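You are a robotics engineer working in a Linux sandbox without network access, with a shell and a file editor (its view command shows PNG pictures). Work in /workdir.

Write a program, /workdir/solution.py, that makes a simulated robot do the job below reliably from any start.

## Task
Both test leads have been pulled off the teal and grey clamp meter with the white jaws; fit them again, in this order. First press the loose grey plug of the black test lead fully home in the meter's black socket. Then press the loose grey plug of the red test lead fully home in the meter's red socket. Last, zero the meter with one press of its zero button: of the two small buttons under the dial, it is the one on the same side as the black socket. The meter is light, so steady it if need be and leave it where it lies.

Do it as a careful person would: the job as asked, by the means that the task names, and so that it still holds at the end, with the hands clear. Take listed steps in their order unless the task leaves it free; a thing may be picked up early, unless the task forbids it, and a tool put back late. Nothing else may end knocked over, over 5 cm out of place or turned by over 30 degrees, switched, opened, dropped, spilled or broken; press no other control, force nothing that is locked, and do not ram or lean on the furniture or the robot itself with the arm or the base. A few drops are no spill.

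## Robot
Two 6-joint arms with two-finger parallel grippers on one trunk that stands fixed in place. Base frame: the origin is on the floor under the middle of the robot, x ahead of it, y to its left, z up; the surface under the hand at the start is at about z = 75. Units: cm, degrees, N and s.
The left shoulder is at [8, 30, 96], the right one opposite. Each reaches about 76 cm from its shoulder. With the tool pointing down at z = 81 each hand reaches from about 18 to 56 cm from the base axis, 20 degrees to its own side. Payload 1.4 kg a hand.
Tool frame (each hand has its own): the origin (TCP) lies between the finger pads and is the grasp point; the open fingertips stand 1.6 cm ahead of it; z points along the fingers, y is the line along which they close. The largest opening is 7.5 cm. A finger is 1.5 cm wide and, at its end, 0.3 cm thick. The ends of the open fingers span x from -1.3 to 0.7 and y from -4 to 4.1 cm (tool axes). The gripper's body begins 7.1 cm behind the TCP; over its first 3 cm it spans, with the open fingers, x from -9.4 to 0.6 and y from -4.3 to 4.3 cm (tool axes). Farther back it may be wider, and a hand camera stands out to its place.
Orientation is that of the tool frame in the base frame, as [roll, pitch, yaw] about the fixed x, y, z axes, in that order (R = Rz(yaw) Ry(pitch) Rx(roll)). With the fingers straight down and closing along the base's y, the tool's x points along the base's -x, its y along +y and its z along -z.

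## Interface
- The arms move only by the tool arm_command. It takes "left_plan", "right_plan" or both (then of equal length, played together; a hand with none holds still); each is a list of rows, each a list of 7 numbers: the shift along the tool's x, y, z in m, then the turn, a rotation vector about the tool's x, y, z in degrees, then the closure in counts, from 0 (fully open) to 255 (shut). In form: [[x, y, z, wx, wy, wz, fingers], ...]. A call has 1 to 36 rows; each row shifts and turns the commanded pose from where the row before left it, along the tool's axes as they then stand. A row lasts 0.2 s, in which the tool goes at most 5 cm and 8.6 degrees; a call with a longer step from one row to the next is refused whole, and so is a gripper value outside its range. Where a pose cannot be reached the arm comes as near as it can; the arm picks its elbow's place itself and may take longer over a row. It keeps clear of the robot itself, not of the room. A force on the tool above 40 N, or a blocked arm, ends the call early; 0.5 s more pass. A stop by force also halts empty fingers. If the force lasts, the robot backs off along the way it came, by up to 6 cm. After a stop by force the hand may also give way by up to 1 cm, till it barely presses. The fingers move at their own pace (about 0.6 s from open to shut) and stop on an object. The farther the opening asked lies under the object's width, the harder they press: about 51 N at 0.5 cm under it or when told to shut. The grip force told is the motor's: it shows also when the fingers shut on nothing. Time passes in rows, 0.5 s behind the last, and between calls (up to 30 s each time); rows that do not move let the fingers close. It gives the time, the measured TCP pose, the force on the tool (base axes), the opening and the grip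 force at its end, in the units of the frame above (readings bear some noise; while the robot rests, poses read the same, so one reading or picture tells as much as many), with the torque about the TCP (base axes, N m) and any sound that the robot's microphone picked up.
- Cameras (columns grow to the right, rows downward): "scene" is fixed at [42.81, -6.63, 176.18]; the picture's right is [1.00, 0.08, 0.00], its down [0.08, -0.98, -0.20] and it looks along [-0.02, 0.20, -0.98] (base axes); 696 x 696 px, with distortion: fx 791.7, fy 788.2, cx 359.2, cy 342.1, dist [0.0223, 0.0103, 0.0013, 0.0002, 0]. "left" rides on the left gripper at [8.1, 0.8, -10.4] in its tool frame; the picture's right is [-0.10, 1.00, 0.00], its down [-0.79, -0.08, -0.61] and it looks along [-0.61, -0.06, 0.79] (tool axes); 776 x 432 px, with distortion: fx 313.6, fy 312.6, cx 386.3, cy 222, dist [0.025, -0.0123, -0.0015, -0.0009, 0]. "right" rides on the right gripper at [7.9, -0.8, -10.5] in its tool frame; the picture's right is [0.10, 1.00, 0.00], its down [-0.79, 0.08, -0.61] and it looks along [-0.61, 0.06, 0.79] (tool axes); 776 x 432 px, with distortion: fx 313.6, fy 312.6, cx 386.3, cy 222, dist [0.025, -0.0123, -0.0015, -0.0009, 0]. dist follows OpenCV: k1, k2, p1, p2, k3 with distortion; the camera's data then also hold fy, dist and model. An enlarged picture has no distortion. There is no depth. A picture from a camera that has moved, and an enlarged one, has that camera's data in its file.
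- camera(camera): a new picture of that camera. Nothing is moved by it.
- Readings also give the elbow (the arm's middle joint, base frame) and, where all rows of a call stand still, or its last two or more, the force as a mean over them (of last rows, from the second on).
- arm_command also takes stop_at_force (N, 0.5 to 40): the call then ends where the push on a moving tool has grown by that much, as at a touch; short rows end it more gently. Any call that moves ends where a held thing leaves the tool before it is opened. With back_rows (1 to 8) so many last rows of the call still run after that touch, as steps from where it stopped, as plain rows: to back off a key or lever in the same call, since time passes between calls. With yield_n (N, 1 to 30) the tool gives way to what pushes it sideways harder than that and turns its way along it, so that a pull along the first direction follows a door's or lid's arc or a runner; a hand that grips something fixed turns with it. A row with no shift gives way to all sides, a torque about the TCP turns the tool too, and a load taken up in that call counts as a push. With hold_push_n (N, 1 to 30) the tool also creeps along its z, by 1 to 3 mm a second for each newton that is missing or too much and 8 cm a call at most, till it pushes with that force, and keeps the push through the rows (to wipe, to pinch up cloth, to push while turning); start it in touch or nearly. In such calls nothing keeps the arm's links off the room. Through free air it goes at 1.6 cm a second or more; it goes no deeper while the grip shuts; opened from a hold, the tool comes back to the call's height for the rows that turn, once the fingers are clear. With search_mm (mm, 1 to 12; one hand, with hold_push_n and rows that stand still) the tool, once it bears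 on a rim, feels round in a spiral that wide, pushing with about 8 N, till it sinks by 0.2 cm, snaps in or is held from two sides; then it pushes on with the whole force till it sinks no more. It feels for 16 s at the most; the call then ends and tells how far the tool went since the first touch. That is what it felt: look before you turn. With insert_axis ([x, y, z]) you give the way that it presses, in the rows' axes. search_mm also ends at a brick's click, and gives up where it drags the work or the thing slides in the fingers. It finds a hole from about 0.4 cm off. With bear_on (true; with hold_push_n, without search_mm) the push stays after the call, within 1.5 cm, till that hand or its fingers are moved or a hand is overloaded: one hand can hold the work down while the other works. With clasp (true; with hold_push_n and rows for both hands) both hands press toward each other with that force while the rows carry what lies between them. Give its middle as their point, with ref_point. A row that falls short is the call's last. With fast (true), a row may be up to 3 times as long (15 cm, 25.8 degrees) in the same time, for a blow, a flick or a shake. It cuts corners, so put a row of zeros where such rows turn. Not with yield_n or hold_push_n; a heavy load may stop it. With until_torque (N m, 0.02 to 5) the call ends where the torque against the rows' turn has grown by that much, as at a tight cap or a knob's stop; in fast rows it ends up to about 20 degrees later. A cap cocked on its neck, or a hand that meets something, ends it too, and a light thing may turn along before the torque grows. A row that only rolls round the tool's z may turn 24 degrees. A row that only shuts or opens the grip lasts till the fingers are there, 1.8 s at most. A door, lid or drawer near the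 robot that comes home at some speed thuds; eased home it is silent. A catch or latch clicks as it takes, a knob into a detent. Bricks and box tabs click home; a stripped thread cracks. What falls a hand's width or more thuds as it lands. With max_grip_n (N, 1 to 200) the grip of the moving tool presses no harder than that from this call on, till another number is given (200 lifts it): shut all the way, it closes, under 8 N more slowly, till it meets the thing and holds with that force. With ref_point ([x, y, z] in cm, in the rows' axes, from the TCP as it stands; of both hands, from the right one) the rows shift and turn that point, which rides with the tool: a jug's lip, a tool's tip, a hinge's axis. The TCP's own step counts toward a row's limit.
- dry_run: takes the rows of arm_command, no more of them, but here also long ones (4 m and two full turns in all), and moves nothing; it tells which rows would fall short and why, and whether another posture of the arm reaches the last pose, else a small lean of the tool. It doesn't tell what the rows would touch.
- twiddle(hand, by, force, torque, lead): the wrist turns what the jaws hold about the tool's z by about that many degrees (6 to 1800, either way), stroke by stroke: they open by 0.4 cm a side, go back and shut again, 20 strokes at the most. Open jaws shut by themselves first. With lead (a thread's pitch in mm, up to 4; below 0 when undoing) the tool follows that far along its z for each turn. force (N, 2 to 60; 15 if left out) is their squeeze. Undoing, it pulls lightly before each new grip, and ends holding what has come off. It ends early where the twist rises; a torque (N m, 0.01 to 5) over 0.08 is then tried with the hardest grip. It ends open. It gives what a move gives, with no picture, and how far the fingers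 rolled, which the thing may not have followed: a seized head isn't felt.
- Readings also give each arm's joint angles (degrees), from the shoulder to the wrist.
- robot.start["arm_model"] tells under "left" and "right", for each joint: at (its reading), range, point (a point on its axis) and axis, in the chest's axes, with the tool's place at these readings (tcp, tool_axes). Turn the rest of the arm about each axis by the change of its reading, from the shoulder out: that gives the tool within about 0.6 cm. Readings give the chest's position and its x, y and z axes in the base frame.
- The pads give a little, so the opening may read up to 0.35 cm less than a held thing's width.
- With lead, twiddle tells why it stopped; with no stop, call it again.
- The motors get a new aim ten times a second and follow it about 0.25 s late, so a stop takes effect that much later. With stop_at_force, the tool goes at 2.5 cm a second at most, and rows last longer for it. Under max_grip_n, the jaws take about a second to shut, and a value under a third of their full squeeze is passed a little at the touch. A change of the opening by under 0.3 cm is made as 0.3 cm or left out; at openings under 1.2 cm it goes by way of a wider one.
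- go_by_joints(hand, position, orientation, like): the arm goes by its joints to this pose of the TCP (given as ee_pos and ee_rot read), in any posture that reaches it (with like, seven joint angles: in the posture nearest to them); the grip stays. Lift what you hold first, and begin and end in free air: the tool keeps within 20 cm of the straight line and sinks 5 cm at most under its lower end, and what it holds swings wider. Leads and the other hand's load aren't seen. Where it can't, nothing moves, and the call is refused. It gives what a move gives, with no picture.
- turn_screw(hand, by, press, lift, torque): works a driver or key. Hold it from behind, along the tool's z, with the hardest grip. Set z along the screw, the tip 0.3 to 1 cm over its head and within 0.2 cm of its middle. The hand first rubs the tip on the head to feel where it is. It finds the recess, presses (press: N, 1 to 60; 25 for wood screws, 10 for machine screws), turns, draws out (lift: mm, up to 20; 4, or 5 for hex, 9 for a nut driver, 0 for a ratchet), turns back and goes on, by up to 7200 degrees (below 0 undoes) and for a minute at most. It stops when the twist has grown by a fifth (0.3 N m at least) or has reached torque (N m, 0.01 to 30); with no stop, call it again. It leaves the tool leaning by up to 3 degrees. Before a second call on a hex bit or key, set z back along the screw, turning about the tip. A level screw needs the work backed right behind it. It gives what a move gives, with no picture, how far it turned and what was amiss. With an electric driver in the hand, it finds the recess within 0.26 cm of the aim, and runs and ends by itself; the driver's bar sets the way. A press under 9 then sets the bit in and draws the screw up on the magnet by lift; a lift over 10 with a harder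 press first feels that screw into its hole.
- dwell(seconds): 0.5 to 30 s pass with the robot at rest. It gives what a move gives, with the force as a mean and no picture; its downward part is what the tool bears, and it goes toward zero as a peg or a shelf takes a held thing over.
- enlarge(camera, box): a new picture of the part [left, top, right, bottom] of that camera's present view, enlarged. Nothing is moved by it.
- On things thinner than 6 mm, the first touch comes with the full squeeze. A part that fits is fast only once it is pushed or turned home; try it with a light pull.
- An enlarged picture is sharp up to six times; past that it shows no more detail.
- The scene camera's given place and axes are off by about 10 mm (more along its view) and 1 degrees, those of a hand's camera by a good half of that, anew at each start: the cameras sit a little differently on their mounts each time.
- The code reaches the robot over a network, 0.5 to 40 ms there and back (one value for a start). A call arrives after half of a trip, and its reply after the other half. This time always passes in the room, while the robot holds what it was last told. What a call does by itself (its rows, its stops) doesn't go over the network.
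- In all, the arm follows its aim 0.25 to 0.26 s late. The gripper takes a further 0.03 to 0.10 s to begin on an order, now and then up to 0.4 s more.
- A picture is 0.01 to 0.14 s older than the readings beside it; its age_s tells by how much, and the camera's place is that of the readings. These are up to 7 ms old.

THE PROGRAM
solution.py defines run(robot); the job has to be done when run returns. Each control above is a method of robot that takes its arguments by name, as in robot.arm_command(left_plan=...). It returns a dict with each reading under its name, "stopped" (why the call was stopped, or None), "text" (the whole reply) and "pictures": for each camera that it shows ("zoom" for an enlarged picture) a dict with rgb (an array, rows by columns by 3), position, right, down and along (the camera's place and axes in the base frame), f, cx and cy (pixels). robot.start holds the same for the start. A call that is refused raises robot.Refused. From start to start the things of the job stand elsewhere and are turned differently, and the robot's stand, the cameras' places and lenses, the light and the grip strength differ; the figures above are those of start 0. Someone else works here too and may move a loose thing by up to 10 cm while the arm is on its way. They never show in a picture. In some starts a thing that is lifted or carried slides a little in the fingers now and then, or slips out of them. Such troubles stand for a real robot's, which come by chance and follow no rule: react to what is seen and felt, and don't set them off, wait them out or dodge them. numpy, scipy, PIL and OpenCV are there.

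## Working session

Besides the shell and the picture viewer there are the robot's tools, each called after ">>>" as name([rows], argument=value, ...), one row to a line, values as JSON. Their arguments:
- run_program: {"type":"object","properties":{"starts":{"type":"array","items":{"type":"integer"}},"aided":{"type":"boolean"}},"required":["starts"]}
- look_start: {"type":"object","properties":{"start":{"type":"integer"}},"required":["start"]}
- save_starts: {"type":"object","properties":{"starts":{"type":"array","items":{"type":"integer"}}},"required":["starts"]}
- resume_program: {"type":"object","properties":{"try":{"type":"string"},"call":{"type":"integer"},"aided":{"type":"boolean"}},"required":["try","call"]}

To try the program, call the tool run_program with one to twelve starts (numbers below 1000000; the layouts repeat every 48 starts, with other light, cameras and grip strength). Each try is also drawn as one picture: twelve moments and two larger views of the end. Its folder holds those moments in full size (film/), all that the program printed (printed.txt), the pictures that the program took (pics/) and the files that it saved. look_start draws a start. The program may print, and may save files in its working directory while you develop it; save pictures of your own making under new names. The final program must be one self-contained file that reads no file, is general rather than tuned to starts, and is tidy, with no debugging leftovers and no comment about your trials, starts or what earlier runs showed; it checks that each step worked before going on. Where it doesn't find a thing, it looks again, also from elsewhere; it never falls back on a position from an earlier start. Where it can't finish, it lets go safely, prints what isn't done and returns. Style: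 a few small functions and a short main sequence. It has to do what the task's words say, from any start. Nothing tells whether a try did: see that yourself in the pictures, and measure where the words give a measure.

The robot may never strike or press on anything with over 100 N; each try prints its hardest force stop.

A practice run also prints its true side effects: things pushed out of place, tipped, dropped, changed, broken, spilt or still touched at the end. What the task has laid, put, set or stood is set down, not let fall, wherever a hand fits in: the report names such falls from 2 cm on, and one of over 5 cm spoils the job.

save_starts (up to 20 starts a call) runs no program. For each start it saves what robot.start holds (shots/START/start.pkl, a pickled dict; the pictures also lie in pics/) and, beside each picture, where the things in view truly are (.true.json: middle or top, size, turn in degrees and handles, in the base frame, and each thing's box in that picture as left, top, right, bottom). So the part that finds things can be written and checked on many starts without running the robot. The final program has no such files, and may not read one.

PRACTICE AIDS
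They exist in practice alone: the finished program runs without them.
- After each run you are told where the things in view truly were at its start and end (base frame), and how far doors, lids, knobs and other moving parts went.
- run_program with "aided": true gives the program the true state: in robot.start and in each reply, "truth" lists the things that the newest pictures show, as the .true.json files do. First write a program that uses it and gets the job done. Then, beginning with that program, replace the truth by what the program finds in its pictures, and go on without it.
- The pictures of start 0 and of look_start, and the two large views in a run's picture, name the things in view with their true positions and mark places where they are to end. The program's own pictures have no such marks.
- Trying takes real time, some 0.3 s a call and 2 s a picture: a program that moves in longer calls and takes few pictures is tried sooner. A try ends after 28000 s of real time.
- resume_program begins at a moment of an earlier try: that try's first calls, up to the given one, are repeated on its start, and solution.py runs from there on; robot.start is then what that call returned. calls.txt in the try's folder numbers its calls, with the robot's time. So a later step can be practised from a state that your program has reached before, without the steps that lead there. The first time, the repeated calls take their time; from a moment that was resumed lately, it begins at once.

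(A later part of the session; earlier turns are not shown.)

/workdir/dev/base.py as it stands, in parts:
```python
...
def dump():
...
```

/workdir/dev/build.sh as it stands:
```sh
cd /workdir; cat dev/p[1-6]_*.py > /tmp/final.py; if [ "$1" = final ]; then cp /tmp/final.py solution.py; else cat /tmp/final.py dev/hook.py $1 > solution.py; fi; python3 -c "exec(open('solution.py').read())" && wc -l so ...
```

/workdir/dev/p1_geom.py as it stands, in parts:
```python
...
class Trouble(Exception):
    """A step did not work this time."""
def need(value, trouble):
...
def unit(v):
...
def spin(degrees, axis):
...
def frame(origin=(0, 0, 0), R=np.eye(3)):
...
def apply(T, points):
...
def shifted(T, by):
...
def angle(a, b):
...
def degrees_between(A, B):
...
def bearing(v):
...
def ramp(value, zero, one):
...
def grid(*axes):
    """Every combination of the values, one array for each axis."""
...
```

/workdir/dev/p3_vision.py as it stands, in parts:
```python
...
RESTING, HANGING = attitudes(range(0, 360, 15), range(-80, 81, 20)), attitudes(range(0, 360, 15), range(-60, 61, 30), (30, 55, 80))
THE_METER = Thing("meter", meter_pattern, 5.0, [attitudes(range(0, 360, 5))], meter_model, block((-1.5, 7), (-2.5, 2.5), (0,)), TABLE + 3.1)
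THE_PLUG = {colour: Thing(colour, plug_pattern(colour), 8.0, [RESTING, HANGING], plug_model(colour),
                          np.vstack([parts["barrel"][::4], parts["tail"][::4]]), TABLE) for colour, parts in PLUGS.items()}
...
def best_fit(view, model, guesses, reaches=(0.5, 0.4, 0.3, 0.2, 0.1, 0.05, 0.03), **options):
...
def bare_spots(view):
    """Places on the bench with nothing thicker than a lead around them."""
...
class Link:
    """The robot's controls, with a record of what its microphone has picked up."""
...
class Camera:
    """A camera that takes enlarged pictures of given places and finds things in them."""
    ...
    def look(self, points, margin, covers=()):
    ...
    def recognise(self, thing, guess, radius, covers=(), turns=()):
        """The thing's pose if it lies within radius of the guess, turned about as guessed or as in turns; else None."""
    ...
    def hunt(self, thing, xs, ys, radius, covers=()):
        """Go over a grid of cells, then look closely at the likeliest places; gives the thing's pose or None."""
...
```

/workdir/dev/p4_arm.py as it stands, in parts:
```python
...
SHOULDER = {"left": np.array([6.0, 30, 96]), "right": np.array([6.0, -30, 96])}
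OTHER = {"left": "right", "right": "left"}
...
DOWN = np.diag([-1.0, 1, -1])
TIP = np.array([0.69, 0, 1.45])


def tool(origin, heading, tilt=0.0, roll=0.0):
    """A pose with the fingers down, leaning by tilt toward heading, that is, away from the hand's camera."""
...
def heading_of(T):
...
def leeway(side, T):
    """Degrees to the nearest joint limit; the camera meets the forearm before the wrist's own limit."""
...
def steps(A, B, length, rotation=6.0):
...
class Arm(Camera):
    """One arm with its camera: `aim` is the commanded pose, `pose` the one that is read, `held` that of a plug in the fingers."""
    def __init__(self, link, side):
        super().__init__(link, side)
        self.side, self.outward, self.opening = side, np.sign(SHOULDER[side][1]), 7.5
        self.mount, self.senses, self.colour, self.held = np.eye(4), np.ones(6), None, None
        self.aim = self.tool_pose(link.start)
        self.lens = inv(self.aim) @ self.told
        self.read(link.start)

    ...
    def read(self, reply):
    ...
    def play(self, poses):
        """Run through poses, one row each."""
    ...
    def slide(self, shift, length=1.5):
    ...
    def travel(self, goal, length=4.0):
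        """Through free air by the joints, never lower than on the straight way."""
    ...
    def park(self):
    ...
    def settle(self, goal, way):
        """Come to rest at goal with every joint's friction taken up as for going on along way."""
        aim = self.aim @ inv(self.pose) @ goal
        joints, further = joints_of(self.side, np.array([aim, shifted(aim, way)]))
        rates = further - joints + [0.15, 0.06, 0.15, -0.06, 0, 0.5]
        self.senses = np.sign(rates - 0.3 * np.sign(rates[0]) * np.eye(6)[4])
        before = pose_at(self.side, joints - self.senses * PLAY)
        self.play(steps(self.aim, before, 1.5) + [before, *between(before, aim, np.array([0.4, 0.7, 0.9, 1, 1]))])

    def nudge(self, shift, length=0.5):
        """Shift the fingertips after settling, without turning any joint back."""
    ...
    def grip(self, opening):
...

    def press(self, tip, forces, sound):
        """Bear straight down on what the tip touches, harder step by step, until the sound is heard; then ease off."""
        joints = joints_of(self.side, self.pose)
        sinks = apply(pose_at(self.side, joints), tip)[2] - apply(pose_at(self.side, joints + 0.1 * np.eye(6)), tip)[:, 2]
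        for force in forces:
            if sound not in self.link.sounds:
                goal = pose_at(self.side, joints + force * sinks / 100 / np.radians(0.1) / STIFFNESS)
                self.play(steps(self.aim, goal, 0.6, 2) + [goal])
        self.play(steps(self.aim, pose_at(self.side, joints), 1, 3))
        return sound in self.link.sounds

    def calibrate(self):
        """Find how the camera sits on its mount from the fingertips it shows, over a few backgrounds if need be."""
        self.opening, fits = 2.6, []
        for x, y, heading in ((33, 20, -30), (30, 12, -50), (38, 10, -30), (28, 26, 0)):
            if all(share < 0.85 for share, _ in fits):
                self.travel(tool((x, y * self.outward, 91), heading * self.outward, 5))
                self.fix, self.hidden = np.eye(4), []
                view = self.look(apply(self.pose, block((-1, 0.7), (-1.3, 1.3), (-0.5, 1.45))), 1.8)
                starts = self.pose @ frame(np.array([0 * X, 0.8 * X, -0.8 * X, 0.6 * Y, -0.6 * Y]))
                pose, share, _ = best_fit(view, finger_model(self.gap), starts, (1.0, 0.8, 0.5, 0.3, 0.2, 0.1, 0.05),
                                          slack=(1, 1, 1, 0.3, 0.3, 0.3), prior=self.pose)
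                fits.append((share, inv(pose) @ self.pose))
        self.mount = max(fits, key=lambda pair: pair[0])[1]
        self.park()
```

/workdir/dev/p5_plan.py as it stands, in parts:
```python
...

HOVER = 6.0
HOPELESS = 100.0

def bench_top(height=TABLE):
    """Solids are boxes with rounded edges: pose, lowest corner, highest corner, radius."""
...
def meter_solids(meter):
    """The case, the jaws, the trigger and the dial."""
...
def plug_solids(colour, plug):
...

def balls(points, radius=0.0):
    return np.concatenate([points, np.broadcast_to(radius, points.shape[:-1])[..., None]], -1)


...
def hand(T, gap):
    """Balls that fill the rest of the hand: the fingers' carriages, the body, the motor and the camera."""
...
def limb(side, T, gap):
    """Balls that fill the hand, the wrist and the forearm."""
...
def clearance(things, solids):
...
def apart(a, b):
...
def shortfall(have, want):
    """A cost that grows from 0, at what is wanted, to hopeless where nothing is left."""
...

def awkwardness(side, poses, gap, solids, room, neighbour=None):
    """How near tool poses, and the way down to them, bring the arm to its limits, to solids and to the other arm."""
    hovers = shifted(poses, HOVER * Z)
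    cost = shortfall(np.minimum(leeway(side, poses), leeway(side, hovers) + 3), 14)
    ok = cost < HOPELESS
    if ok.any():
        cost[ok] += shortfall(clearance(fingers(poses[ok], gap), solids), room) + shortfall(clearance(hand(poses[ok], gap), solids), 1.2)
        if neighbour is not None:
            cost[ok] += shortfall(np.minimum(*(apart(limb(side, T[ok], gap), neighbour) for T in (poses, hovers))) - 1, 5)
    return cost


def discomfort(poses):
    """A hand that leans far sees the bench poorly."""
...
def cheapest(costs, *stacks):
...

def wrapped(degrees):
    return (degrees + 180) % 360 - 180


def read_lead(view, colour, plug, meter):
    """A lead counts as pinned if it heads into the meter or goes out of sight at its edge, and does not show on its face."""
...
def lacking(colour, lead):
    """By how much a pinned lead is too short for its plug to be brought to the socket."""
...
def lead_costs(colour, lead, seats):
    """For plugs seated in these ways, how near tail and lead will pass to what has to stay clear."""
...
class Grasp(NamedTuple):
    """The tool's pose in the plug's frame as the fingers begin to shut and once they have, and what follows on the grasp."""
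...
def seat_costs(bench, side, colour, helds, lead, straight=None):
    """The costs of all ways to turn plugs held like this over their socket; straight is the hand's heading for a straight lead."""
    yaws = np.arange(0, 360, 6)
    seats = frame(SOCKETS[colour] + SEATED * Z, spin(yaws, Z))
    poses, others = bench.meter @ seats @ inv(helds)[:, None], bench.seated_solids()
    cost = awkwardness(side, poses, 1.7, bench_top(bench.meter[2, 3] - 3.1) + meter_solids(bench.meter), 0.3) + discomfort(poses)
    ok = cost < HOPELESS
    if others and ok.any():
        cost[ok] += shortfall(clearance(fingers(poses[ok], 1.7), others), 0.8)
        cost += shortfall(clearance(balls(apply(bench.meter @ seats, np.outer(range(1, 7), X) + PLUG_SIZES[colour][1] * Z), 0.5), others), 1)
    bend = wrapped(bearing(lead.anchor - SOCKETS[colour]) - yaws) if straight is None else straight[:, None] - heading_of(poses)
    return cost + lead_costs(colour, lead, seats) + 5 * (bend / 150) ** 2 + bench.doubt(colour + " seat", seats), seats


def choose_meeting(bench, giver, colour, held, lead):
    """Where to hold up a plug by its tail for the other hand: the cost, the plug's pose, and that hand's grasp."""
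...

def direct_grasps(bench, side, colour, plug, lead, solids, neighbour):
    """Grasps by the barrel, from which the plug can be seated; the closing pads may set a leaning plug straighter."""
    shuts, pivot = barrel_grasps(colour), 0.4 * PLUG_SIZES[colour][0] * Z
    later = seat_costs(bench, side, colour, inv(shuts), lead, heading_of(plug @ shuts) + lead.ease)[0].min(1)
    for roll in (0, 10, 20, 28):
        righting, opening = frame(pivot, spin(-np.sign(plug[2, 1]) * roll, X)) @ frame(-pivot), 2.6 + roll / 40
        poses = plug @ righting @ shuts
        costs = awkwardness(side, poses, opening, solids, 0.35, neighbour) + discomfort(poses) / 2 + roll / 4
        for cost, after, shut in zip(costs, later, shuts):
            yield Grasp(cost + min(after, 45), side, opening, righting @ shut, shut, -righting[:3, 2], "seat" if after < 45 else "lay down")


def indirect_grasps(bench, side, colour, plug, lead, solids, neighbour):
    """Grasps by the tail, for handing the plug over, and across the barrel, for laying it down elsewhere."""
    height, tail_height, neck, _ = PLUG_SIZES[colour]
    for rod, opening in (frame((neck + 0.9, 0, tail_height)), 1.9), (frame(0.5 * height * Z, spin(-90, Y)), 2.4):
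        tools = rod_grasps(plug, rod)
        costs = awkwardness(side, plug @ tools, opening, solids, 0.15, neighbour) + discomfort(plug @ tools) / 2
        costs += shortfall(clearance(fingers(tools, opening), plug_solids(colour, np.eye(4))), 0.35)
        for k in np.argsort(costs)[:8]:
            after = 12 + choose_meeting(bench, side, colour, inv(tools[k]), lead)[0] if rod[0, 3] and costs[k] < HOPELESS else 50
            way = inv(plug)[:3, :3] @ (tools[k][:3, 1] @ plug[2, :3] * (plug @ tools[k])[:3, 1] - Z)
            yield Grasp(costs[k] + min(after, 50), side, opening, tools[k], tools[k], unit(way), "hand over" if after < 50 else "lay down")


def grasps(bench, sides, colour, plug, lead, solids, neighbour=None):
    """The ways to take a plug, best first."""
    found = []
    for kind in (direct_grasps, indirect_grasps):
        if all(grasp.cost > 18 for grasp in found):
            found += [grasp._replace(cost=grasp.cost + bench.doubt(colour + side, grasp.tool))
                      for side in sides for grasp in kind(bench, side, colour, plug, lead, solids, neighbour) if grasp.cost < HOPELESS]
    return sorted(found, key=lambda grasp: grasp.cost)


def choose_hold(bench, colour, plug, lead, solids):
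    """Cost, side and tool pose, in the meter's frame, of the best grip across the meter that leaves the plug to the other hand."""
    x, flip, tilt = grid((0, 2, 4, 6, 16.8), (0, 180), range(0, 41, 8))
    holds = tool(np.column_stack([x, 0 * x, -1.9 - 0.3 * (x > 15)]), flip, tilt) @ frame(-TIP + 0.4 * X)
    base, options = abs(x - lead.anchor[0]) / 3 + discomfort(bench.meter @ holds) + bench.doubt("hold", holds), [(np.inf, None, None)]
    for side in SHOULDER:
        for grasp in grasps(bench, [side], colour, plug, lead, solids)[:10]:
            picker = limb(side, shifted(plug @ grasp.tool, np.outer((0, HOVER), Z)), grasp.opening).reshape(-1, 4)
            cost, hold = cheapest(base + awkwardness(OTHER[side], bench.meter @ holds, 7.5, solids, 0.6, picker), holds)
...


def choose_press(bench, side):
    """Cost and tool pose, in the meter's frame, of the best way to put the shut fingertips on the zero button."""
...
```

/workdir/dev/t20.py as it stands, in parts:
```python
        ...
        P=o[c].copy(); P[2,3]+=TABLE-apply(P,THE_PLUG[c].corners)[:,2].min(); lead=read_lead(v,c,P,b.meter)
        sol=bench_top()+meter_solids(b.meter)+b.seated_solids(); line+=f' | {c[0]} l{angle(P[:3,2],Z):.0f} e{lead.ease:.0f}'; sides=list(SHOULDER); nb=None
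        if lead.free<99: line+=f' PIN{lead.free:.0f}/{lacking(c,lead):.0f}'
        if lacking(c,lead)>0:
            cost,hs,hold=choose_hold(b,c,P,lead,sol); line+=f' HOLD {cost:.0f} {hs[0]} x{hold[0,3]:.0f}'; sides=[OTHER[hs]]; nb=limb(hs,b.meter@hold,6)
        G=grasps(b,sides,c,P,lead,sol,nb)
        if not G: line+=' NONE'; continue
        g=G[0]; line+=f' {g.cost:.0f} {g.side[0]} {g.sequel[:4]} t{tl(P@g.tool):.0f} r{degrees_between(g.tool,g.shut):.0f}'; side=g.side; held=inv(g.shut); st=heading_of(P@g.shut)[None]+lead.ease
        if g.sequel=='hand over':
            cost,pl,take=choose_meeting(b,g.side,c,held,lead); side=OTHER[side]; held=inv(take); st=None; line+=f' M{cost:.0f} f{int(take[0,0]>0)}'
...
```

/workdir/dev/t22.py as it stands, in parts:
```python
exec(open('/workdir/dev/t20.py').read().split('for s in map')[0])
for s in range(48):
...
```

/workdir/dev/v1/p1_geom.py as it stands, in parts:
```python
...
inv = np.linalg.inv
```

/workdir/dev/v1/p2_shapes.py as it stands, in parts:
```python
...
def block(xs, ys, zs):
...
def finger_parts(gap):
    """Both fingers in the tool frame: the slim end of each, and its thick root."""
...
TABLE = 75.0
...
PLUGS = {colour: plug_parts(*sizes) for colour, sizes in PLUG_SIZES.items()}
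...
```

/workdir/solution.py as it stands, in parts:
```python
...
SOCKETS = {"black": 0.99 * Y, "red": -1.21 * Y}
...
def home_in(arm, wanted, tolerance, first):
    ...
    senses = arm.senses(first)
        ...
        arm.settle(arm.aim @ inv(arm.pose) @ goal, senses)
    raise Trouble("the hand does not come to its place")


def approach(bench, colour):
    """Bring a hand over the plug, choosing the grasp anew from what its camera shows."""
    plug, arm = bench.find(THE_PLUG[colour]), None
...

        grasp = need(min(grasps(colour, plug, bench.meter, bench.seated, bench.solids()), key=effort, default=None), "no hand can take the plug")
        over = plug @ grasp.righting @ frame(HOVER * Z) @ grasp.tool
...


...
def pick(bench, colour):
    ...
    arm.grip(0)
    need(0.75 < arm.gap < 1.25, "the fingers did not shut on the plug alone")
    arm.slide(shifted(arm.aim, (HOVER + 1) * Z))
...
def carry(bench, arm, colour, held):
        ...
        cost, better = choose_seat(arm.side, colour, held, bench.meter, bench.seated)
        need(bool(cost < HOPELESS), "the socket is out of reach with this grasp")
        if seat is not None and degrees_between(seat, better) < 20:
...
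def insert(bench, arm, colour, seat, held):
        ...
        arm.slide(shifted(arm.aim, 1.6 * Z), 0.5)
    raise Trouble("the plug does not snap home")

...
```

```bash
cd /workdir; python3 - <<'EOF'
s=open('dev/p5_plan.py').read()
s=s.replace("def direct_grasps(bench, side, colour, plug, lead, solids, neighbour):","def direct_grasps(bench, side, colour, plug, lead, solids):")
s=s.replace("awkwardness(side, poses, opening, solids, 0.35, neighbour)","awkwardness(side, poses, opening, solids + bench_top(underside(colour, plug)), 0.35)")
s=s.replace("def indirect_grasps(bench, side, colour, plug, lead, solids, neighbour):","def indirect_grasps(bench, side, colour, plug, lead, solids):")
s=s.replace("awkwardness(side, plug @ tools, opening, solids, 0.15, neighbour)","awkwardness(side, plug @ tools, opening, solids + bench_top(underside(colour, plug) - 0.2), 0.4)")
s=s.replace("def grasps(bench, sides, colour, plug, lead, solids, neighbour=None):","def grasps(bench, sides, colour, plug, lead, solids):").replace("plug, lead, solids, neighbour) if","plug, lead, solids) if")
s=s.replace('''def awkwardness(side, poses, gap, solids, room, neighbour=None):
    """How near tool poses, and the way down to them, bring the arm to its limits, to solids and to the other arm."""
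    hovers = shifted(poses, HOVER * Z)
    cost = shortfall(np.minimum(leeway(side, poses), leeway(side, hovers) + 3), 14)
''','''def awkwardness(side, poses, gap, solids, room):
    """How near tool poses, and the way down to them, bring the arm to its limits and the hand to solids."""
    cost = shortfall(np.minimum(leeway(side, poses), leeway(side, shifted(poses, HOVER * Z)) + 3), 14)
''').replace('''        if neighbour is not None:
            cost[ok] += shortfall(np.minimum(*(apart(limb(side, T[ok], gap), neighbour) for T in (poses, hovers))) - 1, 5)
''','')
s=s.replace('''def balls(points''','''def underside(colour, plug):
    return apply(plug, PLUGS[colour]["barrel"])[..., 2].min(-1)


def balls(points''')
a=s.index('def choose_hold'); b=s.index('def choose_press')
s=s[:a]+'''def hold_costs(bench, side, lead):
    """The costs and the poses, in the meter's frame, of grips across the meter's case or its jaws."""
    x, flip, tilt = grid((0, 2, 4, 6, 16.8), (0, 180), range(0, 41, 8))
    holds = tool(np.column_stack([x, 0 * x, -1.9 - 0.3 * (x > 15)]), flip, tilt) @ frame(0.4 * X - TIP)
    cost = awkwardness(side, bench.meter @ holds, 7.5, bench_top() + meter_solids(bench.meter) + bench.seated_solids(), 0.6)
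    return cost + abs(x - lead.anchor[0]) / 3 + discomfort(bench.meter @ holds) + bench.doubt("hold", holds), holds


def choose_pull(bench, side, colour, held, plug, lead):
    """For drawing a pinned lead out: the other hand's grip on the meter, this hand's pose meanwhile, and its shift."""
    end, anchor = apply(plug, PLUGS[colour]["lead"][:32].mean(0)), apply(bench.meter, lead.anchor)
    heading, tilt, roll = grid(heading_of(plug @ inv(held)) + np.arange(-60, 61, 20), range(0, 46, 15), range(-45, 46, 15))
    waits = tool((0, 0, 0), heading, tilt, roll)
    waits = shifted(waits, end - apply(waits @ held @ inv(plug), end))
    wait_costs = awkwardness(side, waits, 1, bench_top() + meter_solids(bench.meter) + bench.seated_solids(), 1.5) + degrees_between(waits, plug @ inv(held)) / 30
    wait_costs += shortfall(underside(colour, waits @ held) - TABLE + 0.5, 1.5)
    veer, rise = grid(range(-75, 76, 25), (20, 35, 55))
    shifts = anchor + spin(bearing(end - anchor) + veer, Z) @ spin(rise, -Y) @ X * (lead.free + lacking(colour, lead) + 5) - end
    ends = shifted(waits[:, None], shifts)
    pull_costs = wait_costs[:, None] + shortfall(leeway(side, ends), 14) + abs(veer) / 25 + rise / 20 + shortfall(30 - abs(ends[..., 1, 3]), 8)
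    costs, holds = hold_costs(bench, OTHER[side], lead)
    options = []
    for k in np.argsort(costs)[:20]:
        helper = limb(OTHER[side], shifted(bench.meter @ holds[k], np.outer((0, HOVER), Z)), 7.5).reshape(-1, 4)
        room = np.minimum(apart(limb(side, waits, 1), helper)[:, None], apart(limb(side, ends, 1), helper))
        options.append(cheapest(costs[k] + pull_costs + shortfall(room - 0.5, 7), holds[k], waits[:, None], frame(shifts)))
    return min(options, key=lambda option: option[0])


def choose_rest(bench, arm):
    """The tool's pose for standing its plug on a bare spot nearby, as upright as it can."""
    spots = bench.spots[np.argsort(norm(bench.spots - arm.pose[:3, 3], axis=1))[:60:2], None]
    poses = tool(spots, *grid(heading_of(arm.pose) + np.arange(-90, 91, 30), range(-15, 46, 10), range(-45, 46, 15)))
    lowest = np.minimum(apply(poses @ arm.held, THE_PLUG[arm.colour].corners)[..., 2].min(-1), apply(poses, TIP)[..., 2] - 0.5)
    poses = shifted(poses, (TABLE + 1.5 - lowest)[..., None] * Z)
    cost = angle((poses @ arm.held)[..., :3, 2], Z) / 10 + norm(spots - arm.pose[:3, 3], axis=-1) / 4 + degrees_between(poses, arm.pose) / 40
    best = np.argsort((cost + shortfall(leeway(arm.side, poses), 14)).ravel())[:300]
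    poses = poses.reshape(-1, 4, 4)[best]
    return cheapest(cost.ravel()[best] + awkwardness(arm.side, poses, 2, bench_top() + meter_solids(bench.meter), 1.5), poses)[1]


'''+s[b:]
open('dev/p5_plan.py','w').write(s)
s=open('dev/p4_arm.py').read()
s=s.replace("self.mount, self.senses, self.colour, self.held = np.eye(4), np.ones(6), None, None","self.mount, self.calibrated, self.senses, self.way, self.colour, self.held = np.eye(4), False, np.ones(6), None, None, None")
s=s.replace("        self.senses = np.sign(rates","        self.way, self.senses = way, np.sign(rates")
s=s.replace("        self.mount = max(fits, key=lambda pair: pair[0])[1]\n        self.park()\n","        self.mount, self.calibrated = max(fits, key=lambda pair: pair[0])[1], True\n")
s=s.replace('''    def press(self, tip''','''    def release(self):
        """Open a little, and back off the way the hand came."""
        self.colour = self.held = None
        if self.opening == 0 and self.gap > 0.2:
            self.grip(min(7.5, 1.2 * self.gap + 0.6))
        if self.way is not None:
            way, self.way = self.way, None
            self.slide(-(HOVER - 1) * way, 1.0)

    def press(self, tip''')
s=s.replace("TIP = np.array([0.69, 0, 1.45])\n","TIP = np.array([0.69, 0, 1.45])\nHOVER = 6.0\n")
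open('dev/p4_arm.py','w').write(s)
s=open('dev/p5_plan.py').read().replace("HOVER = 6.0\n","")
open('dev/p5_plan.py','w').write(s)
EOF
cat > dev/p6_job.py <<'EOF'


# ---------------------------------------------------------------- looking and reaching

class Bench:
    """The cameras, the arms, and what is known of the meter, has been done, and has been tried."""

    def __init__(self, robot):
        self.link = Link(robot)
        self.scene, self.arms = Camera(self.link, "scene"), {side: Arm(self.link, side) for side in SHOULDER}
        self.meter, self.spots, self.seated, self.zeroed, self.tried = None, None, {}, False, []

    def doubt(self, what, poses):
        """A cost on poses like those that have been tried before."""
        return sum(5 * ramp(degrees_between(poses, T), 45, 0) for name, T in self.tried if name == what)

    def seated_parts(self):
        return [apply(seat, part) for colour, seat in self.seated.items() for part in PLUGS[colour].values()]

    def seated_solids(self):
        return [solid for colour, seat in self.seated.items() for solid in plug_solids(colour, self.meter @ seat)]

    def use(self, side):
        self.arms[OTHER[side]].park()
        return self.arms[side]

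    def on_ray(self, pose, height):
        """The scene camera tells distances poorly, so a pose is moved along its ray to a known height."""
        eye = self.scene.told[:3, 3]
        return frame(eye + (pose[:3, 3] - eye) * (height - eye[2]) / (pose[2, 3] - eye[2]), pose[:3, :3])

    def find(self, thing, covers=()):
        """Search with the scene camera, then with the camera of each hand."""
        pose = self.scene.hunt(thing, (31, 55), (-24, 0, 24), 12, covers)
        if pose is not None and thing is THE_METER:
            return self.on_ray(pose, thing.height)
        if pose is not None:
            on_meter = clearance(balls(self.on_ray(pose, TABLE + 1.5)[None, :3, 3]), meter_solids(self.meter)[:1]) < -0.3
            return self.on_ray(pose, TABLE + 3.1 * on_meter + pose[2, 3] - underside(thing.name, pose))
        for arm in self.arms.values():
            if pose is None:
                arm.travel(tool((30, 24 * arm.outward, 98), -45 * arm.outward, 5))
                pose = arm.hunt(thing, (24, 40, 56), np.array([-8, 8, 24]) * arm.outward, 8, covers)
                arm.park()
        return need(pose, f"the {thing.name} {'' if thing is THE_METER else 'plug '}is not to be seen")

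    def survey(self):
        """With the hands clear, find the meter and see which plugs sit in it."""
        for arm in self.arms.values():
            if not arm.calibrated:
                arm.calibrate()
            arm.park()
        meter = None if self.meter is None else self.scene.recognise(THE_METER, self.meter, 4.5)
        self.meter = self.find(THE_METER) if meter is None else self.on_ray(meter, THE_METER.height)
        if "pop" in self.link.sounds and self.seated:
            for colour in [colour for colour in self.seated if not self.shows_seated(colour)] or list(self.seated)[-1:]:
                del self.seated[colour]
        self.link.sounds = ""

    def shows_seated(self, colour):
        seat = self.meter @ self.seated[colour]
        plug = self.scene.follow(THE_PLUG[colour], seat)
        return plug is not None and norm((self.on_ray(plug, seat[2, 3]) - seat)[:3, 3]) < 0.5

    def find_plug(self, colour):
        plug = self.find(THE_PLUG[colour], [apply(self.meter, part) for part in self.seated_parts()])
        view = self.scene.look(block((22, 62), (-32, 32), (TABLE,)), 0)
        self.spots = bare_spots(view)
        return plug, read_lead(self.scene.look(plug[None, :3, 3], 24), colour, plug, self.meter)


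def check_hold(arm):
    """Make sure that the plug is still in the fingers, and see how it sits there."""
    need(arm.gap > 0.25, "the plug has left the fingers")
    thing, guess = THE_PLUG[arm.colour], arm.pose @ arm.held
    view = arm.look(apply(guess, thing.corners), 1.0)
    options = dict(reaches=(0.4, 0.3, 0.2, 0.1, 0.05, 0.03), slack=(0.5, 0.2, 0.5, 5, 10, 5), prior=guess)
    pose, share, _ = best_fit(view, thing.model, [guess], **options)
    if share < 0.85:
        pose, share, _ = best_fit(view, thing.model, guess @ frame(0.4 * np.array([0 * X, X, -X, Z, -Z])), **options)
    if share > 0.6:
        arm.held = inv(arm.pose) @ pose


class Target:
    """A thing that one hand's camera keeps in sight; fixtures are parts that ride on it and hide some of it."""

    def __init__(self, arm, thing, guess, fixtures=(), turns=()):
        self.arm, self.thing, self.pose, self.fixtures = arm, thing, guess, fixtures
        pose = arm.recognise(thing, guess, 4.5, self.covers(), turns)
        if pose is None and thing is THE_METER:
            arm.slide(HOVER * Z)
            pose = arm.hunt(thing, guess[0, 3] + np.array([-6, 6]), guess[1, 3] + np.array([-6, 6]), 6, self.covers()[len(fixtures):])
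        self.update(pose)

    def covers(self):
        load = [apply(self.arm.pose @ self.arm.held, part) for part in PLUGS[self.arm.colour].values()] if self.arm.colour else []
        return [apply(self.pose, part) for part in self.fixtures] + load

    def update(self, pose):
        self.pose = need(pose, f"the {'meter' if self.thing is THE_METER else 'plug'} is not where it was")

    def follow(self):
        if self.arm.colour:
            check_hold(self.arm)
        self.update(self.arm.follow(self.thing, self.pose, self.covers()))


def close_in(target, place, way, stages, beyond=0.0):
    """Bring the tool along way to place(), both in the target's frame, correcting by sight at each stage's distance to its tolerance."""
    arm, settled = target.arm, False
    for distance, tolerance in stages:
        for attempt in range(10):
            goal, direction = target.pose @ frame(-distance * way) @ place(), target.pose[:3, :3] @ way
            miss = apply(goal, TIP) - apply(arm.pose, TIP)
            ahead, aside, askew = miss @ direction, norm(np.cross(miss, direction)), degrees_between(goal, arm.pose)
            need(askew < 40, "the target has turned")
            settled = settled and ahead > -0.35 and aside < 0.6 and askew < 4 + attempt / 2
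            if settled and ahead < 0.4 and aside < tolerance * (1 + attempt / 8):
                break
            if settled:
                arm.nudge(miss)
            else:
                arm.settle(goal, direction)
            settled = True
            target.follow()
        else:
            raise Trouble("the hand does not come to its place")
    arm.nudge(miss + (distance + beyond) * direction, 0.3)


# ---------------------------------------------------------------- the steps of the job

def reach_for(bench, colour, plug, lead):
    """Bring a hand over the plug, choosing the grasp anew from what its camera shows."""
    sides = [side for side in SHOULDER if lacking(colour, lead) <= 0 or hold_costs(bench, OTHER[side], lead)[0].min() < 30] or list(SHOULDER)
    pose, arm = plug, None

    def effort(grasp):
        return grasp.cost + (degrees_between(pose @ grasp.tool, arm.pose) / 50 if arm is bench.arms[grasp.side] else 4)

    for _ in range(4):
        solids = [(shifted(T, (pose - plug)[:3, 3]), *size) for T, *size in meter_solids(bench.meter) + bench.seated_solids()]
        grasp = need(min(grasps(bench, sides, colour, pose, lead, solids), key=effort, default=None), "no hand can take the plug")
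        if arm is not bench.arms[grasp.side]:
            arm, pose = bench.use(grasp.side), frame(plug[:3, 3], pose[:3, :3])
        elif degrees_between(pose @ grasp.tool, arm.pose) < 25:
            return target, grasp
        arm.opening = grasp.opening
        arm.travel(pose @ frame(-HOVER * grasp.way) @ grasp.tool)
        target = Target(arm, THE_PLUG[colour], pose, turns=RESTING)
        pose = target.pose
    raise Trouble("the plug looks different from every side")


def take(target, grasp, distance):
    """Close in on a plug and shut the fingers on it."""
    arm, by_barrel = target.arm, grasp.sequel == "seat"
    arm.opening = grasp.opening
    close_in(target, lambda: grasp.tool, grasp.way, [(distance, 0.15)], 0 if by_barrel else 0.2)
    arm.grip(0)
    for _ in range(2):
        if by_barrel and arm.gap > 1.1:
            arm.grip(arm.gap + 0.5)
            arm.grip(0)
    need(0.8 < arm.gap < 1.15 if by_barrel else 0.3 < arm.gap < 1.6, "the fingers did not shut on the plug alone")
    arm.colour, arm.held = target.thing.name, inv(grasp.shut)


def draw_lead(bench, arm, plug, lead):
    """Draw more of a pinned lead out from under the meter, while the other hand steadies the meter."""
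    cost, hold, wait, shift = choose_pull(bench, arm.side, arm.colour, arm.held, plug, lead)
    need(cost < HOPELESS, "the other hand has no room to steady the meter")
    bench.tried.append(("hold", hold))
    drift = (arm.aim @ arm.held - plug)[:3, 3]
    arm.play(steps(arm.aim, shifted(wait, drift), 1.0, 4))
    helper = bench.arms[OTHER[arm.side]]
    helper.opening = 7.5
    helper.travel(bench.meter @ frame((HOVER + 1) * Z) @ hold)
    close_in(Target(helper, THE_METER, bench.meter, bench.seated_parts()), lambda: hold, -Z, [(3.2, 0.25)])
    helper.grip(0)
    need(helper.gap > 3, "the fingers did not shut on the meter")
    arm.slide(shift[:3, 3], 0.7)
    arm.slide(-2 * unit(shift[:3, 3]))
    helper.release()
    helper.park()


def hand_over(bench, giver, lead):
    """Hold the plug up by its tail, and take it by its barrel with the other hand."""
    taker = bench.arms[OTHER[giver.side]]
    cost, plug, grasp = choose_meeting(bench, giver.side, giver.colour, giver.held, lead)
    need(cost < HOPELESS, "the hands cannot meet")
    bench.tried.append(("meeting", grasp))
    giver.travel(plug @ inv(giver.held), 3.0)
    check_hold(giver)
    plug = giver.pose @ giver.held
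    taker.opening = 2.2
    taker.travel(plug @ frame(8 * Z) @ grasp)
    target = Target(taker, THE_PLUG[giver.colour], plug, [apply(inv(giver.held), part) for part in finger_parts(giver.gap).values()])
    take(target, Grasp(0, taker.side, 2.2, grasp, grasp, -Z, "seat"), 2.3)
    giver.way, taker.way = giver.pose[:3, 2], None
    giver.release()
    giver.park()
    return taker


def carry(bench, arm, lead, straight):
    """Bring the held plug over its socket, choosing its turn anew from what the camera shows; gives the meter in sight and the seat."""
    meter = None
    for _ in range(4):
        check_hold(arm)
        cost, seat = cheapest(*seat_costs(bench, arm.side, arm.colour, arm.held[None], lead, straight))
        need(cost < HOPELESS, "the socket is out of reach with this grasp")
        over = bench.meter @ seat @ frame(4 * Z) @ inv(arm.held)
        if meter and degrees_between(over, arm.pose) < 25 and norm((over - arm.pose)[:3, 3]) < 5.5:
            return meter, seat
        arm.travel(over, 3.0)
        meter = Target(arm, THE_METER, bench.meter, bench.seated_parts())
        bench.meter = meter.pose
    raise Trouble("the meter does not stay in its place")


def insert(bench, meter, seat):
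    """Line the plug up with its socket and push; True once it has snapped home."""
    arm, bench.link.sounds = meter.arm, ""
    bench.tried.append((arm.colour + " seat", seat))
    for _ in range(2):
        close_in(meter, lambda: seat @ inv(arm.held), -Z, [(1.6, 0.4), (0.5, 0.12)], 0.5)
        meter.follow()
        in_line = norm((inv(meter.pose @ seat) @ arm.pose @ arm.held)[:2, 3]) < 0.28
        if "snap" in bench.link.sounds or in_line and arm.press(arm.held[:3, 3], (8, 14, 18, 22, 26), "snap"):
            bench.seated[arm.colour], bench.meter = seat, meter.pose
            return True
        arm.slide(1.8 * Z, 0.5)
    arm.slide(HOVER * Z)
    return False


def fit_plug(bench, colour):
    plug, lead = bench.find_plug(colour)
    target, grasp = reach_for(bench, colour, plug, lead)
    bench.tried.append((colour + grasp.side, grasp.tool))
    take(target, grasp, 2.3)
    arm, lift = target.arm, 2.5 * Z + target.pose[:3, 0] * [1, 1, 0]
    straight = heading_of(arm.pose)[None] + lead.ease
    arm.slide(lift)
    check_hold(arm)
    if lacking(colour, lead) > 0:
        draw_lead(bench, arm, frame(plug[:3, 3] + lift, (arm.pose @ arm.held)[:3, :3]), lead)
    else:
        arm.slide(2 * lift)
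    need(grasp.sequel != "lay down", "the plug has to be put down and taken anew")
    if grasp.sequel == "hand over":
        arm, straight = hand_over(bench, arm, lead), None
    need(any(insert(bench, *carry(bench, arm, lead, straight)) for _ in range(3)), "the plug does not snap home")
    arm.release()


def zero_meter(bench):
    arm = bench.use(min(SHOULDER, key=lambda side: choose_press(bench, side)[0]))
    arm.opening = 0
    arm.travel(bench.meter @ frame(HOVER * Z) @ choose_press(bench, arm.side)[1])
    meter = Target(arm, THE_METER, bench.meter, bench.seated_parts())
    bench.meter = meter.pose
    cost, press = choose_press(bench, arm.side)
    need(cost < HOPELESS, "the zero button is out of reach")
    bench.tried.append(("press", press))
    if degrees_between(meter.pose @ press, arm.pose) > 20:
        arm.travel(meter.pose @ frame(HOVER * Z) @ press)
        meter.follow()
    try:
        close_in(meter, lambda: press, -Z, [(3.5, 0.5), (0.8, 0.12)], 0.3)
        need(arm.press(TIP, (3, 5, 7, 9), "click"), "the zero button does not click")
    finally:
        bench.zeroed = "click" in bench.link.sounds


def lay_down(bench, arm):
    """Stand the held plug on the bench, lowering it until it is borne."""
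    rest = choose_rest(bench, arm)
    arm.slide(max(0, TABLE + 9 - arm.pose[2, 3]) * Z)
    arm.travel(shifted(rest, 4 * Z), 3.0)
    arm.settle(rest, -Z)
    for _ in range(8):
        height = arm.pose[2, 3]
        arm.nudge(-0.6 * Z)
        if height - arm.pose[2, 3] < 0.25:
            return


def let_go(bench):
    """Leave both hands empty and clear of the work."""
    for arm in sorted(bench.arms.values(), key=lambda arm: arm.colour is not None):
        for step in (lambda: arm.colour and arm.gap > 0.25 and lay_down(bench, arm), arm.release, arm.park):
            try:
                step()
            except Trouble as trouble:
                print(f"While letting go, {trouble}.")


def still_to_do(bench):
    return [f"fit the {colour} plug" for colour in PLUGS if colour not in bench.seated] + ["zero the meter"] * (not bench.zeroed)


def run(robot):
    bench = Bench(robot)
    for _ in range(14):
        try:
            bench.survey()
            loose = [colour for colour in PLUGS if colour not in bench.seated]
            if loose:
                fit_plug(bench, loose[0])
            elif not bench.zeroed:
                zero_meter(bench)
            else:
                return
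        except Trouble as trouble:
            print(f"Starting this step again: {trouble}.")
        let_go(bench)
    if still_to_do(bench):
        print("Not done: " + ", ".join(still_to_do(bench)) + ".")
EOF
cat > dev/hook.py <<'EOF'


# ================= development hook
import pickle as _pickle, time as _time, traceback as _tb
np.set_printoptions(precision=2, suppress=True, linewidth=200)
_LOG=[]; _TXT=[]; _S={'t':0,'n':0,'view':None}; _LIMIT=globals().get('_LIMIT',620)
class _Late(Exception): pass
def _say(*a): _TXT.append(f"{_S['n']:3d} {_S['t']:5.1f} "+' '.join(str(x) for x in a))
def print(*a): _say('PRINT',*a)
def _pp(T): return f"{T[:3,3]} z{T[:3,2]} h{bearing(T[:3,0]):.0f}"
def _tl(T): return f"h{heading_of(T):.0f} t{np.degrees(np.arcsin(-T[2,0])):.0f} r{np.degrees(np.arcsin(T[2,1])):.0f}"
class _Robot:
    def __init__(s,r): s.r=r; s.start=r.start; s.Refused=r.Refused
    def __getattr__(s,name):
        def call(**k):
            if _S['t']>_LIMIT: raise _Late()
            rep=getattr(s.r,name)(**k); _S['n']+=1; _S['t']=rep.get('time_s',_S['t']); _S['reply']=rep
            if rep.get('stopped'): _say('STOPPED',rep['stopped'])
            if rep.get('heard'): _say('HEARD',rep['heard'])
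            if name=='arm_command':
                odd=[l for l in rep['text'].split('\n') if l.strip() and not l.startswith(('left_','right_','time_s','chest','heard','It is shown','pictures'))]
                if odd: _say('  text',' / '.join(odd)[:260])
            return rep
        return call
def _wrap(owner,name,after,before=None):
    f=owner[name] if isinstance(owner,dict) else getattr(owner,name)
    def g(*a,**k):
        if before: before(*a,**k)
        r=f(*a,**k)
        if after: after(r,*a,**k)
        return r
    if isinstance(owner,dict): owner[name]=g
    else: setattr(owner,name,g)
def _look(v,cam,*a):
    p=dict(_S['reply']['pictures']['zoom']); p['rgb']=cv2.imencode('.jpg',p['rgb'],[1,93])[1]
    v.log=dict(tag='view',n=_S['n'],cam=cam.name,pic=p,cast=cam.cast,fix=cam.fix,hidden=v.hidden,pose=getattr(cam,'pose',None),gap=getattr(cam,'gap',None),fits=[]); _LOG.append(v.log)
def _kind(model):
    return 'meter' if model is meter_model else next((c for c in PLUGS if THE_PLUG[c].model is model),'finger')
def _best(r,view,model,guesses,*a,**k):
    view.log['hidden']=view.hidden; view.log['fits'].append((_kind(model),r[0],float(r[1]),float(r[2]),guesses[0]))
    _say(' fit',view.log['cam'],_kind(model),_pp(r[0]),f'{r[1]:.2f} {r[2]:.0f} moved',r[0][:3,3]-guesses[0][:3,3],f'{degrees_between(r[0],guesses[0]):.0f}')
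def _play(r,arm,poses):
    _say('  move',arm.side[0],len(poses),arm.pose[:3,3],_tl(arm.pose),'lag',arm.aim[:3,3]-arm.pose[:3,3],'F',np.array(arm.reply[arm.side+'_force']),'gap',arm.gap,f'lee{leeway(arm.side,arm.aim):.0f}')
    _LOG.append(dict(tag='move',n=_S['n'],side=arm.side,aim=arm.aim,pose=arm.pose))
_G=globals()
_wrap(Camera,'look',_look); _wrap(_G,'best_fit',_best); _wrap(Arm,'play',_play)
_wrap(Arm,'calibrate',lambda r,arm:_say('MOUNT',arm.side,arm.mount[:3,3]))
_wrap(Arm,'press',lambda r,*a:_say('PRESS',r))
_wrap(Arm,'nudge',None,lambda arm,shift,*a:_say(' nudge',shift))
_wrap(Arm,'settle',None,lambda arm,goal,way:_say(' settle',apply(goal,TIP)-apply(arm.pose,TIP),f'{degrees_between(goal,arm.pose):.1f}'))
_wrap(Bench,'survey',lambda r,b:_say('SURVEY',_pp(b.meter),list(b.seated),b.zeroed))
_wrap(Bench,'find_plug',lambda r,b,c:_say('PLUG',c,_pp(r[0]),'anchor',r[1].anchor[:2],f'free {r[1].free:.0f} ease {r[1].ease:.0f} lacks {lacking(c,r[1]):.0f} spots {len(b.spots)}'))
_wrap(_G,'reach_for',lambda r,*a:_say('GRASP',r[1].side,r[1].sequel,_pp(r[0].pose),f'cost {r[1].cost:.1f} flip {int(r[1].tool[0,0]>0)}',_tl(r[0].pose@r[1].tool),f'right {degrees_between(r[1].tool,r[1].shut):.0f}'))
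_wrap(_G,'take',lambda r,t,*a:_say('TAKEN',t.arm.gap))
_wrap(_G,'carry',lambda r,*a:_say('CARRY yaw',round(bearing(r[1][:3,0])),_tl(r[0].arm.pose)))
_wrap(_G,'insert',lambda r,*a:_say('INSERT',r))
for _n in ('draw_lead','hand_over','lay_down','zero_meter'): _wrap(_G,_n,lambda r,*a,_n=_n:_say('DONE',_n),lambda *a,_n=_n:_say('BEGIN',_n))
_run=run
def run(robot):
    try: _run(_Robot(robot)); _say('END')
    except _Late: _say('LATE')
    except Exception: _say('CRASH',_tb.format_exc())
    finally:
        _pickle.dump(_LOG,open('log.pkl','wb')); open('log.txt','w').write('\n'.join(_TXT)+'\n')
EOF
sh dev/build.sh
python3 - <<'EOF'
s=open('/workdir/dev/t20.py').read()
a=s.index("        if lacking(c,lead)>0:"); b=s.index("        G=grasps")
s=s[:a]+"        sides=[sd for sd in SHOULDER if lacking(c,lead)<=0 or hold_costs(b,OTHER[sd],lead)[0].min()<30] or list(SHOULDER)\n"+s[b:]
s=s.replace("sol=bench_top()+","sol=").replace("sol,nb)","sol)")
s=s.replace("        if g.sequel=='hand over':","""        if lacking(c,lead)>0:
            cost,hold,wait,sh=choose_pull(b,side,c,held,shifted(P,2.5*Z+P[:3,0]),lead); line+=f' PULL {cost:.0f} x{hold[0,3]:.0f} turn{degrees_between(wait,P@g.shut):.0f} {sh[:3,3].round()}'
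        if g.sequel=='hand over':""")
open('/workdir/dev/t20.py','w').write(s)
EOF
export OMP_NUM_THREADS=1 OPENBLAS_NUM_THREADS=1; (python3 dev/t20.py 1 2 3 13 17 22 > /tmp/a.txt 2>&1 & python3 dev/t20.py 27 28 41 44 7 25 > /tmp/b.txt 2>&1; wait); cat /tmp/a.txt /tmp/b.txt
```

```text
1359 solution.py
 1 | b l80 e-6 18 r hand t28 r0 M5 f0 seat 3 y150 t43 L0 | r l40 e-13 24 r seat t44 r28 seat 9 y162 t43 L0 | z 0 l t13 5s
 2 | b l0 e162 PIN3/14 1 l seat t15 r0 PULL 14 x5 turn88 [-18.  -1.   5.] seat 1 y-162 t12 L0 | r l0 e-5 2 r seat t25 r0 seat 2 y-78 t24 L0 | z 1 r t28 4s
 3 | b l0 e-105 1 l seat t25 r0 seat 0 y162 t22 L0 | r l20 e-90 PIN14/0 11 l seat t30 r20 PULL 4 x2 turn48 [-6.  1.  5.] seat 5 y0 t26 L0 | z 2 r t27 3s
13 | b l20 e107 PIN11/5 5 r seat t28 r0 PULL 2 x4 turn18 [-9.  3.  4.] seat 5 y-18 t28 L3 | r l0 e-129 4 l seat t15 r0 seat 4 y-108 t16 L0 | z 8 l t29 4s
17 | b l0 e-128 4 l seat t30 r0 seat 3 y-42 t28 L2 | r l0 e-175 PIN5/9 22 r seat t20 r0 PULL 7 x-0 turn57 [-7. -3. 14.] seat 22 y12 t18 L4 | z 5 r t19 6s
22 | b l20 e32 0 l seat t14 r0 seat 0 y144 t14 L0 | r l20 e0 PIN16/1 6 r seat t10 r20 PULL 2 x4 turn12 [ 2. -9.  6.] seat 1 y-72 t11 L0 | z 0 l t16 4s
27 | b l0 e77 PIN10/9 45 r lay  t15 r0 PULL 2 x6 turn21 [ -4. -12.   6.] seat 112 y-36 t15 L1 | r l20 e47 14 l seat t10 r20 seat 9 y54 t8 L2 | z 5 l t33 4s
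28 | b l20 e98 0 r seat t9 r0 seat 0 y84 t13 L0 | r l20 e-130 PIN14/3 9 r seat t15 r20 PULL 4 x4 turn25 [-5. -7.  5.] seat 4 y168 t13 L0 | z 0 l t11 4s
41 | b l0 e-62 PIN8/20 3 r seat t30 r0 PULL 116 x17 turn28 [ 19. -23.   8.] seat 2 y42 t31 L0 | r l0 e61 5 r seat t35 r0 seat 4 y0 t36 L0 | z 1 r t26 3s
44 | b l0 e-180 PIN14/1 14 l seat t45 r0 PULL 4 x-1 turn0 [-3.  3.  3.] seat 13 y-162 t46 L3 | r l20 e-38 29 l seat t44 r10 seat 22 y30 t45 L8 | z 14 r t49 5s
 7 | b l0 e-31 2 r seat t30 r0 seat 2 y-36 t22 L1 | r l60 e96 22 r hand t9 r0 M10 f1 seat 7 y-114 t24 L0 | z 1 r t21 3s
25 | b l60 e-45 16 l hand t9 r0 M4 f1 seat 2 y-42 t3 L2 | r l20 e-81 20 r seat t40 r20 seat 14 y48 t40 L3 | z 6 r t17 5s
```

```bash
cd /workdir; python3 - <<'EOF'
s=open('dev/p5_plan.py').read()
s=s.replace('''    bend = wrapped(bearing(lead.anchor - SOCKETS[colour]) - yaws) if straight is None else straight[:, None] - heading_of(poses)
    return cost + lead_costs(colour, lead, seats) + 5 * (bend / 150) ** 2 + bench.doubt(colour + " seat", seats), seats
''','''    bend = (bearing(lead.anchor - SOCKETS[colour]) - yaws + 180) % 360 - 180
    looped = 0 if straight is None else abs(straight[:, None] - heading_of(poses) - bend) > 180
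    return cost + lead_costs(colour, lead, seats) + 5 * (bend / 150) ** 2 + 3 * looped + bench.doubt(colour + " seat", seats), seats
''').replace('''def wrapped(degrees):
    return (degrees + 180) % 360 - 180


''','')
s=s.replace('''def choose_rest(''','''def choose_puller(bench, colour, plug, lead):
    """The side that should take a plug with a pinned lead, so that the other can steady the meter."""
    def cost(side):
        ways = grasps(bench, [side], colour, plug, lead, meter_solids(bench.meter) + bench.seated_solids())
        return ways[0].cost + choose_pull(bench, side, colour, inv(ways[0].shut), shifted(plug, 2.5 * Z), lead)[0] if ways else np.inf
    return min(SHOULDER, key=cost)


def choose_rest(''')
open('dev/p5_plan.py','w').write(s)
s=open('dev/p6_job.py').read()
s=s.replace("    sides = [side for side in SHOULDER if lacking(colour, lead) <= 0 or hold_costs(bench, OTHER[side], lead)[0].min() < 30] or list(SHOULDER)\n","    sides = [choose_puller(bench, colour, plug, lead)] if lacking(colour, lead) > 0 else list(SHOULDER)\n")
open('dev/p6_job.py','w').write(s)
s=open('/workdir/dev/t20.py').read()
s=s.replace("[sd for sd in SHOULDER if lacking(c,lead)<=0 or hold_costs(b,OTHER[sd],lead)[0].min()<30] or list(SHOULDER)","[choose_puller(b,c,P,lead)] if lacking(c,lead)>0 else list(SHOULDER)")
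open('/workdir/dev/t20.py','w').write(s)
EOF
export OMP_NUM_THREADS=1 OPENBLAS_NUM_THREADS=1; (python3 dev/t20.py 2 13 17 > /tmp/a.txt 2>&1 & python3 dev/t20.py 27 41 44 > /tmp/b.txt 2>&1; wait); cat /tmp/a.txt /tmp/b.txt
cat > dev/lim.sh <<'EOF'
# build with a sim-time limit
cd /workdir; sh dev/build.sh >/dev/null; sed -i "s/globals().get('_LIMIT',[0-9]*)/$1/" solution.py; grep -c "_LIMIT=$1" solution.py
EOF
sh dev/lim.sh 130
```

```text
 2 | b l0 e162 PIN3/14 5 r seat t30 r0 PULL 5 x-0 turn50 [-18.  -1.   5.] seat 4 y120 t30 L0 | r l0 e-5 1 r seat t20 r0 seat 1 y-90 t19 L0 | z 1 r t28 12s
13 | b l20 e107 PIN11/5 5 r seat t28 r0 PULL 2 x4 turn18 [-9.  3.  4.] seat 5 y-18 t28 L3 | r l0 e-129 4 l seat t15 r0 seat 4 y-108 t16 L0 | z 8 l t29 10s
17 | b l0 e-128 4 l seat t30 r0 seat 3 y-42 t28 L2 | r l0 e-175 PIN5/9 22 r seat t20 r0 PULL 7 x-0 turn57 [-7. -3. 14.] seat 22 y12 t18 L4 | z 5 r t19 14s
27 | b l0 e77 PIN10/9 45 r lay  t15 r0 PULL 2 x6 turn21 [ -4. -12.   6.] seat 112 y-36 t15 L1 | r l20 e47 14 l seat t10 r20 seat 9 y54 t8 L2 | z 5 l t33 12s
41 | b l0 e-62 PIN8/20 5 l seat t40 r0 PULL 9 x17 turn76 [ 7. 19. 15.] seat 4 y-36 t40 L1 | r l0 e61 12 l seat t40 r0 seat 11 y-48 t40 L0 | z 2 r t30 10s
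44 | b l0 e-180 PIN14/1 14 l seat t45 r0 PULL 4 x-1 turn0 [-3.  3.  3.] seat 13 y-162 t46 L3 | r l20 e-38 29 l seat t44 r10 seat 22 y30 t45 L8 | z 14 r t49 12s
1
```

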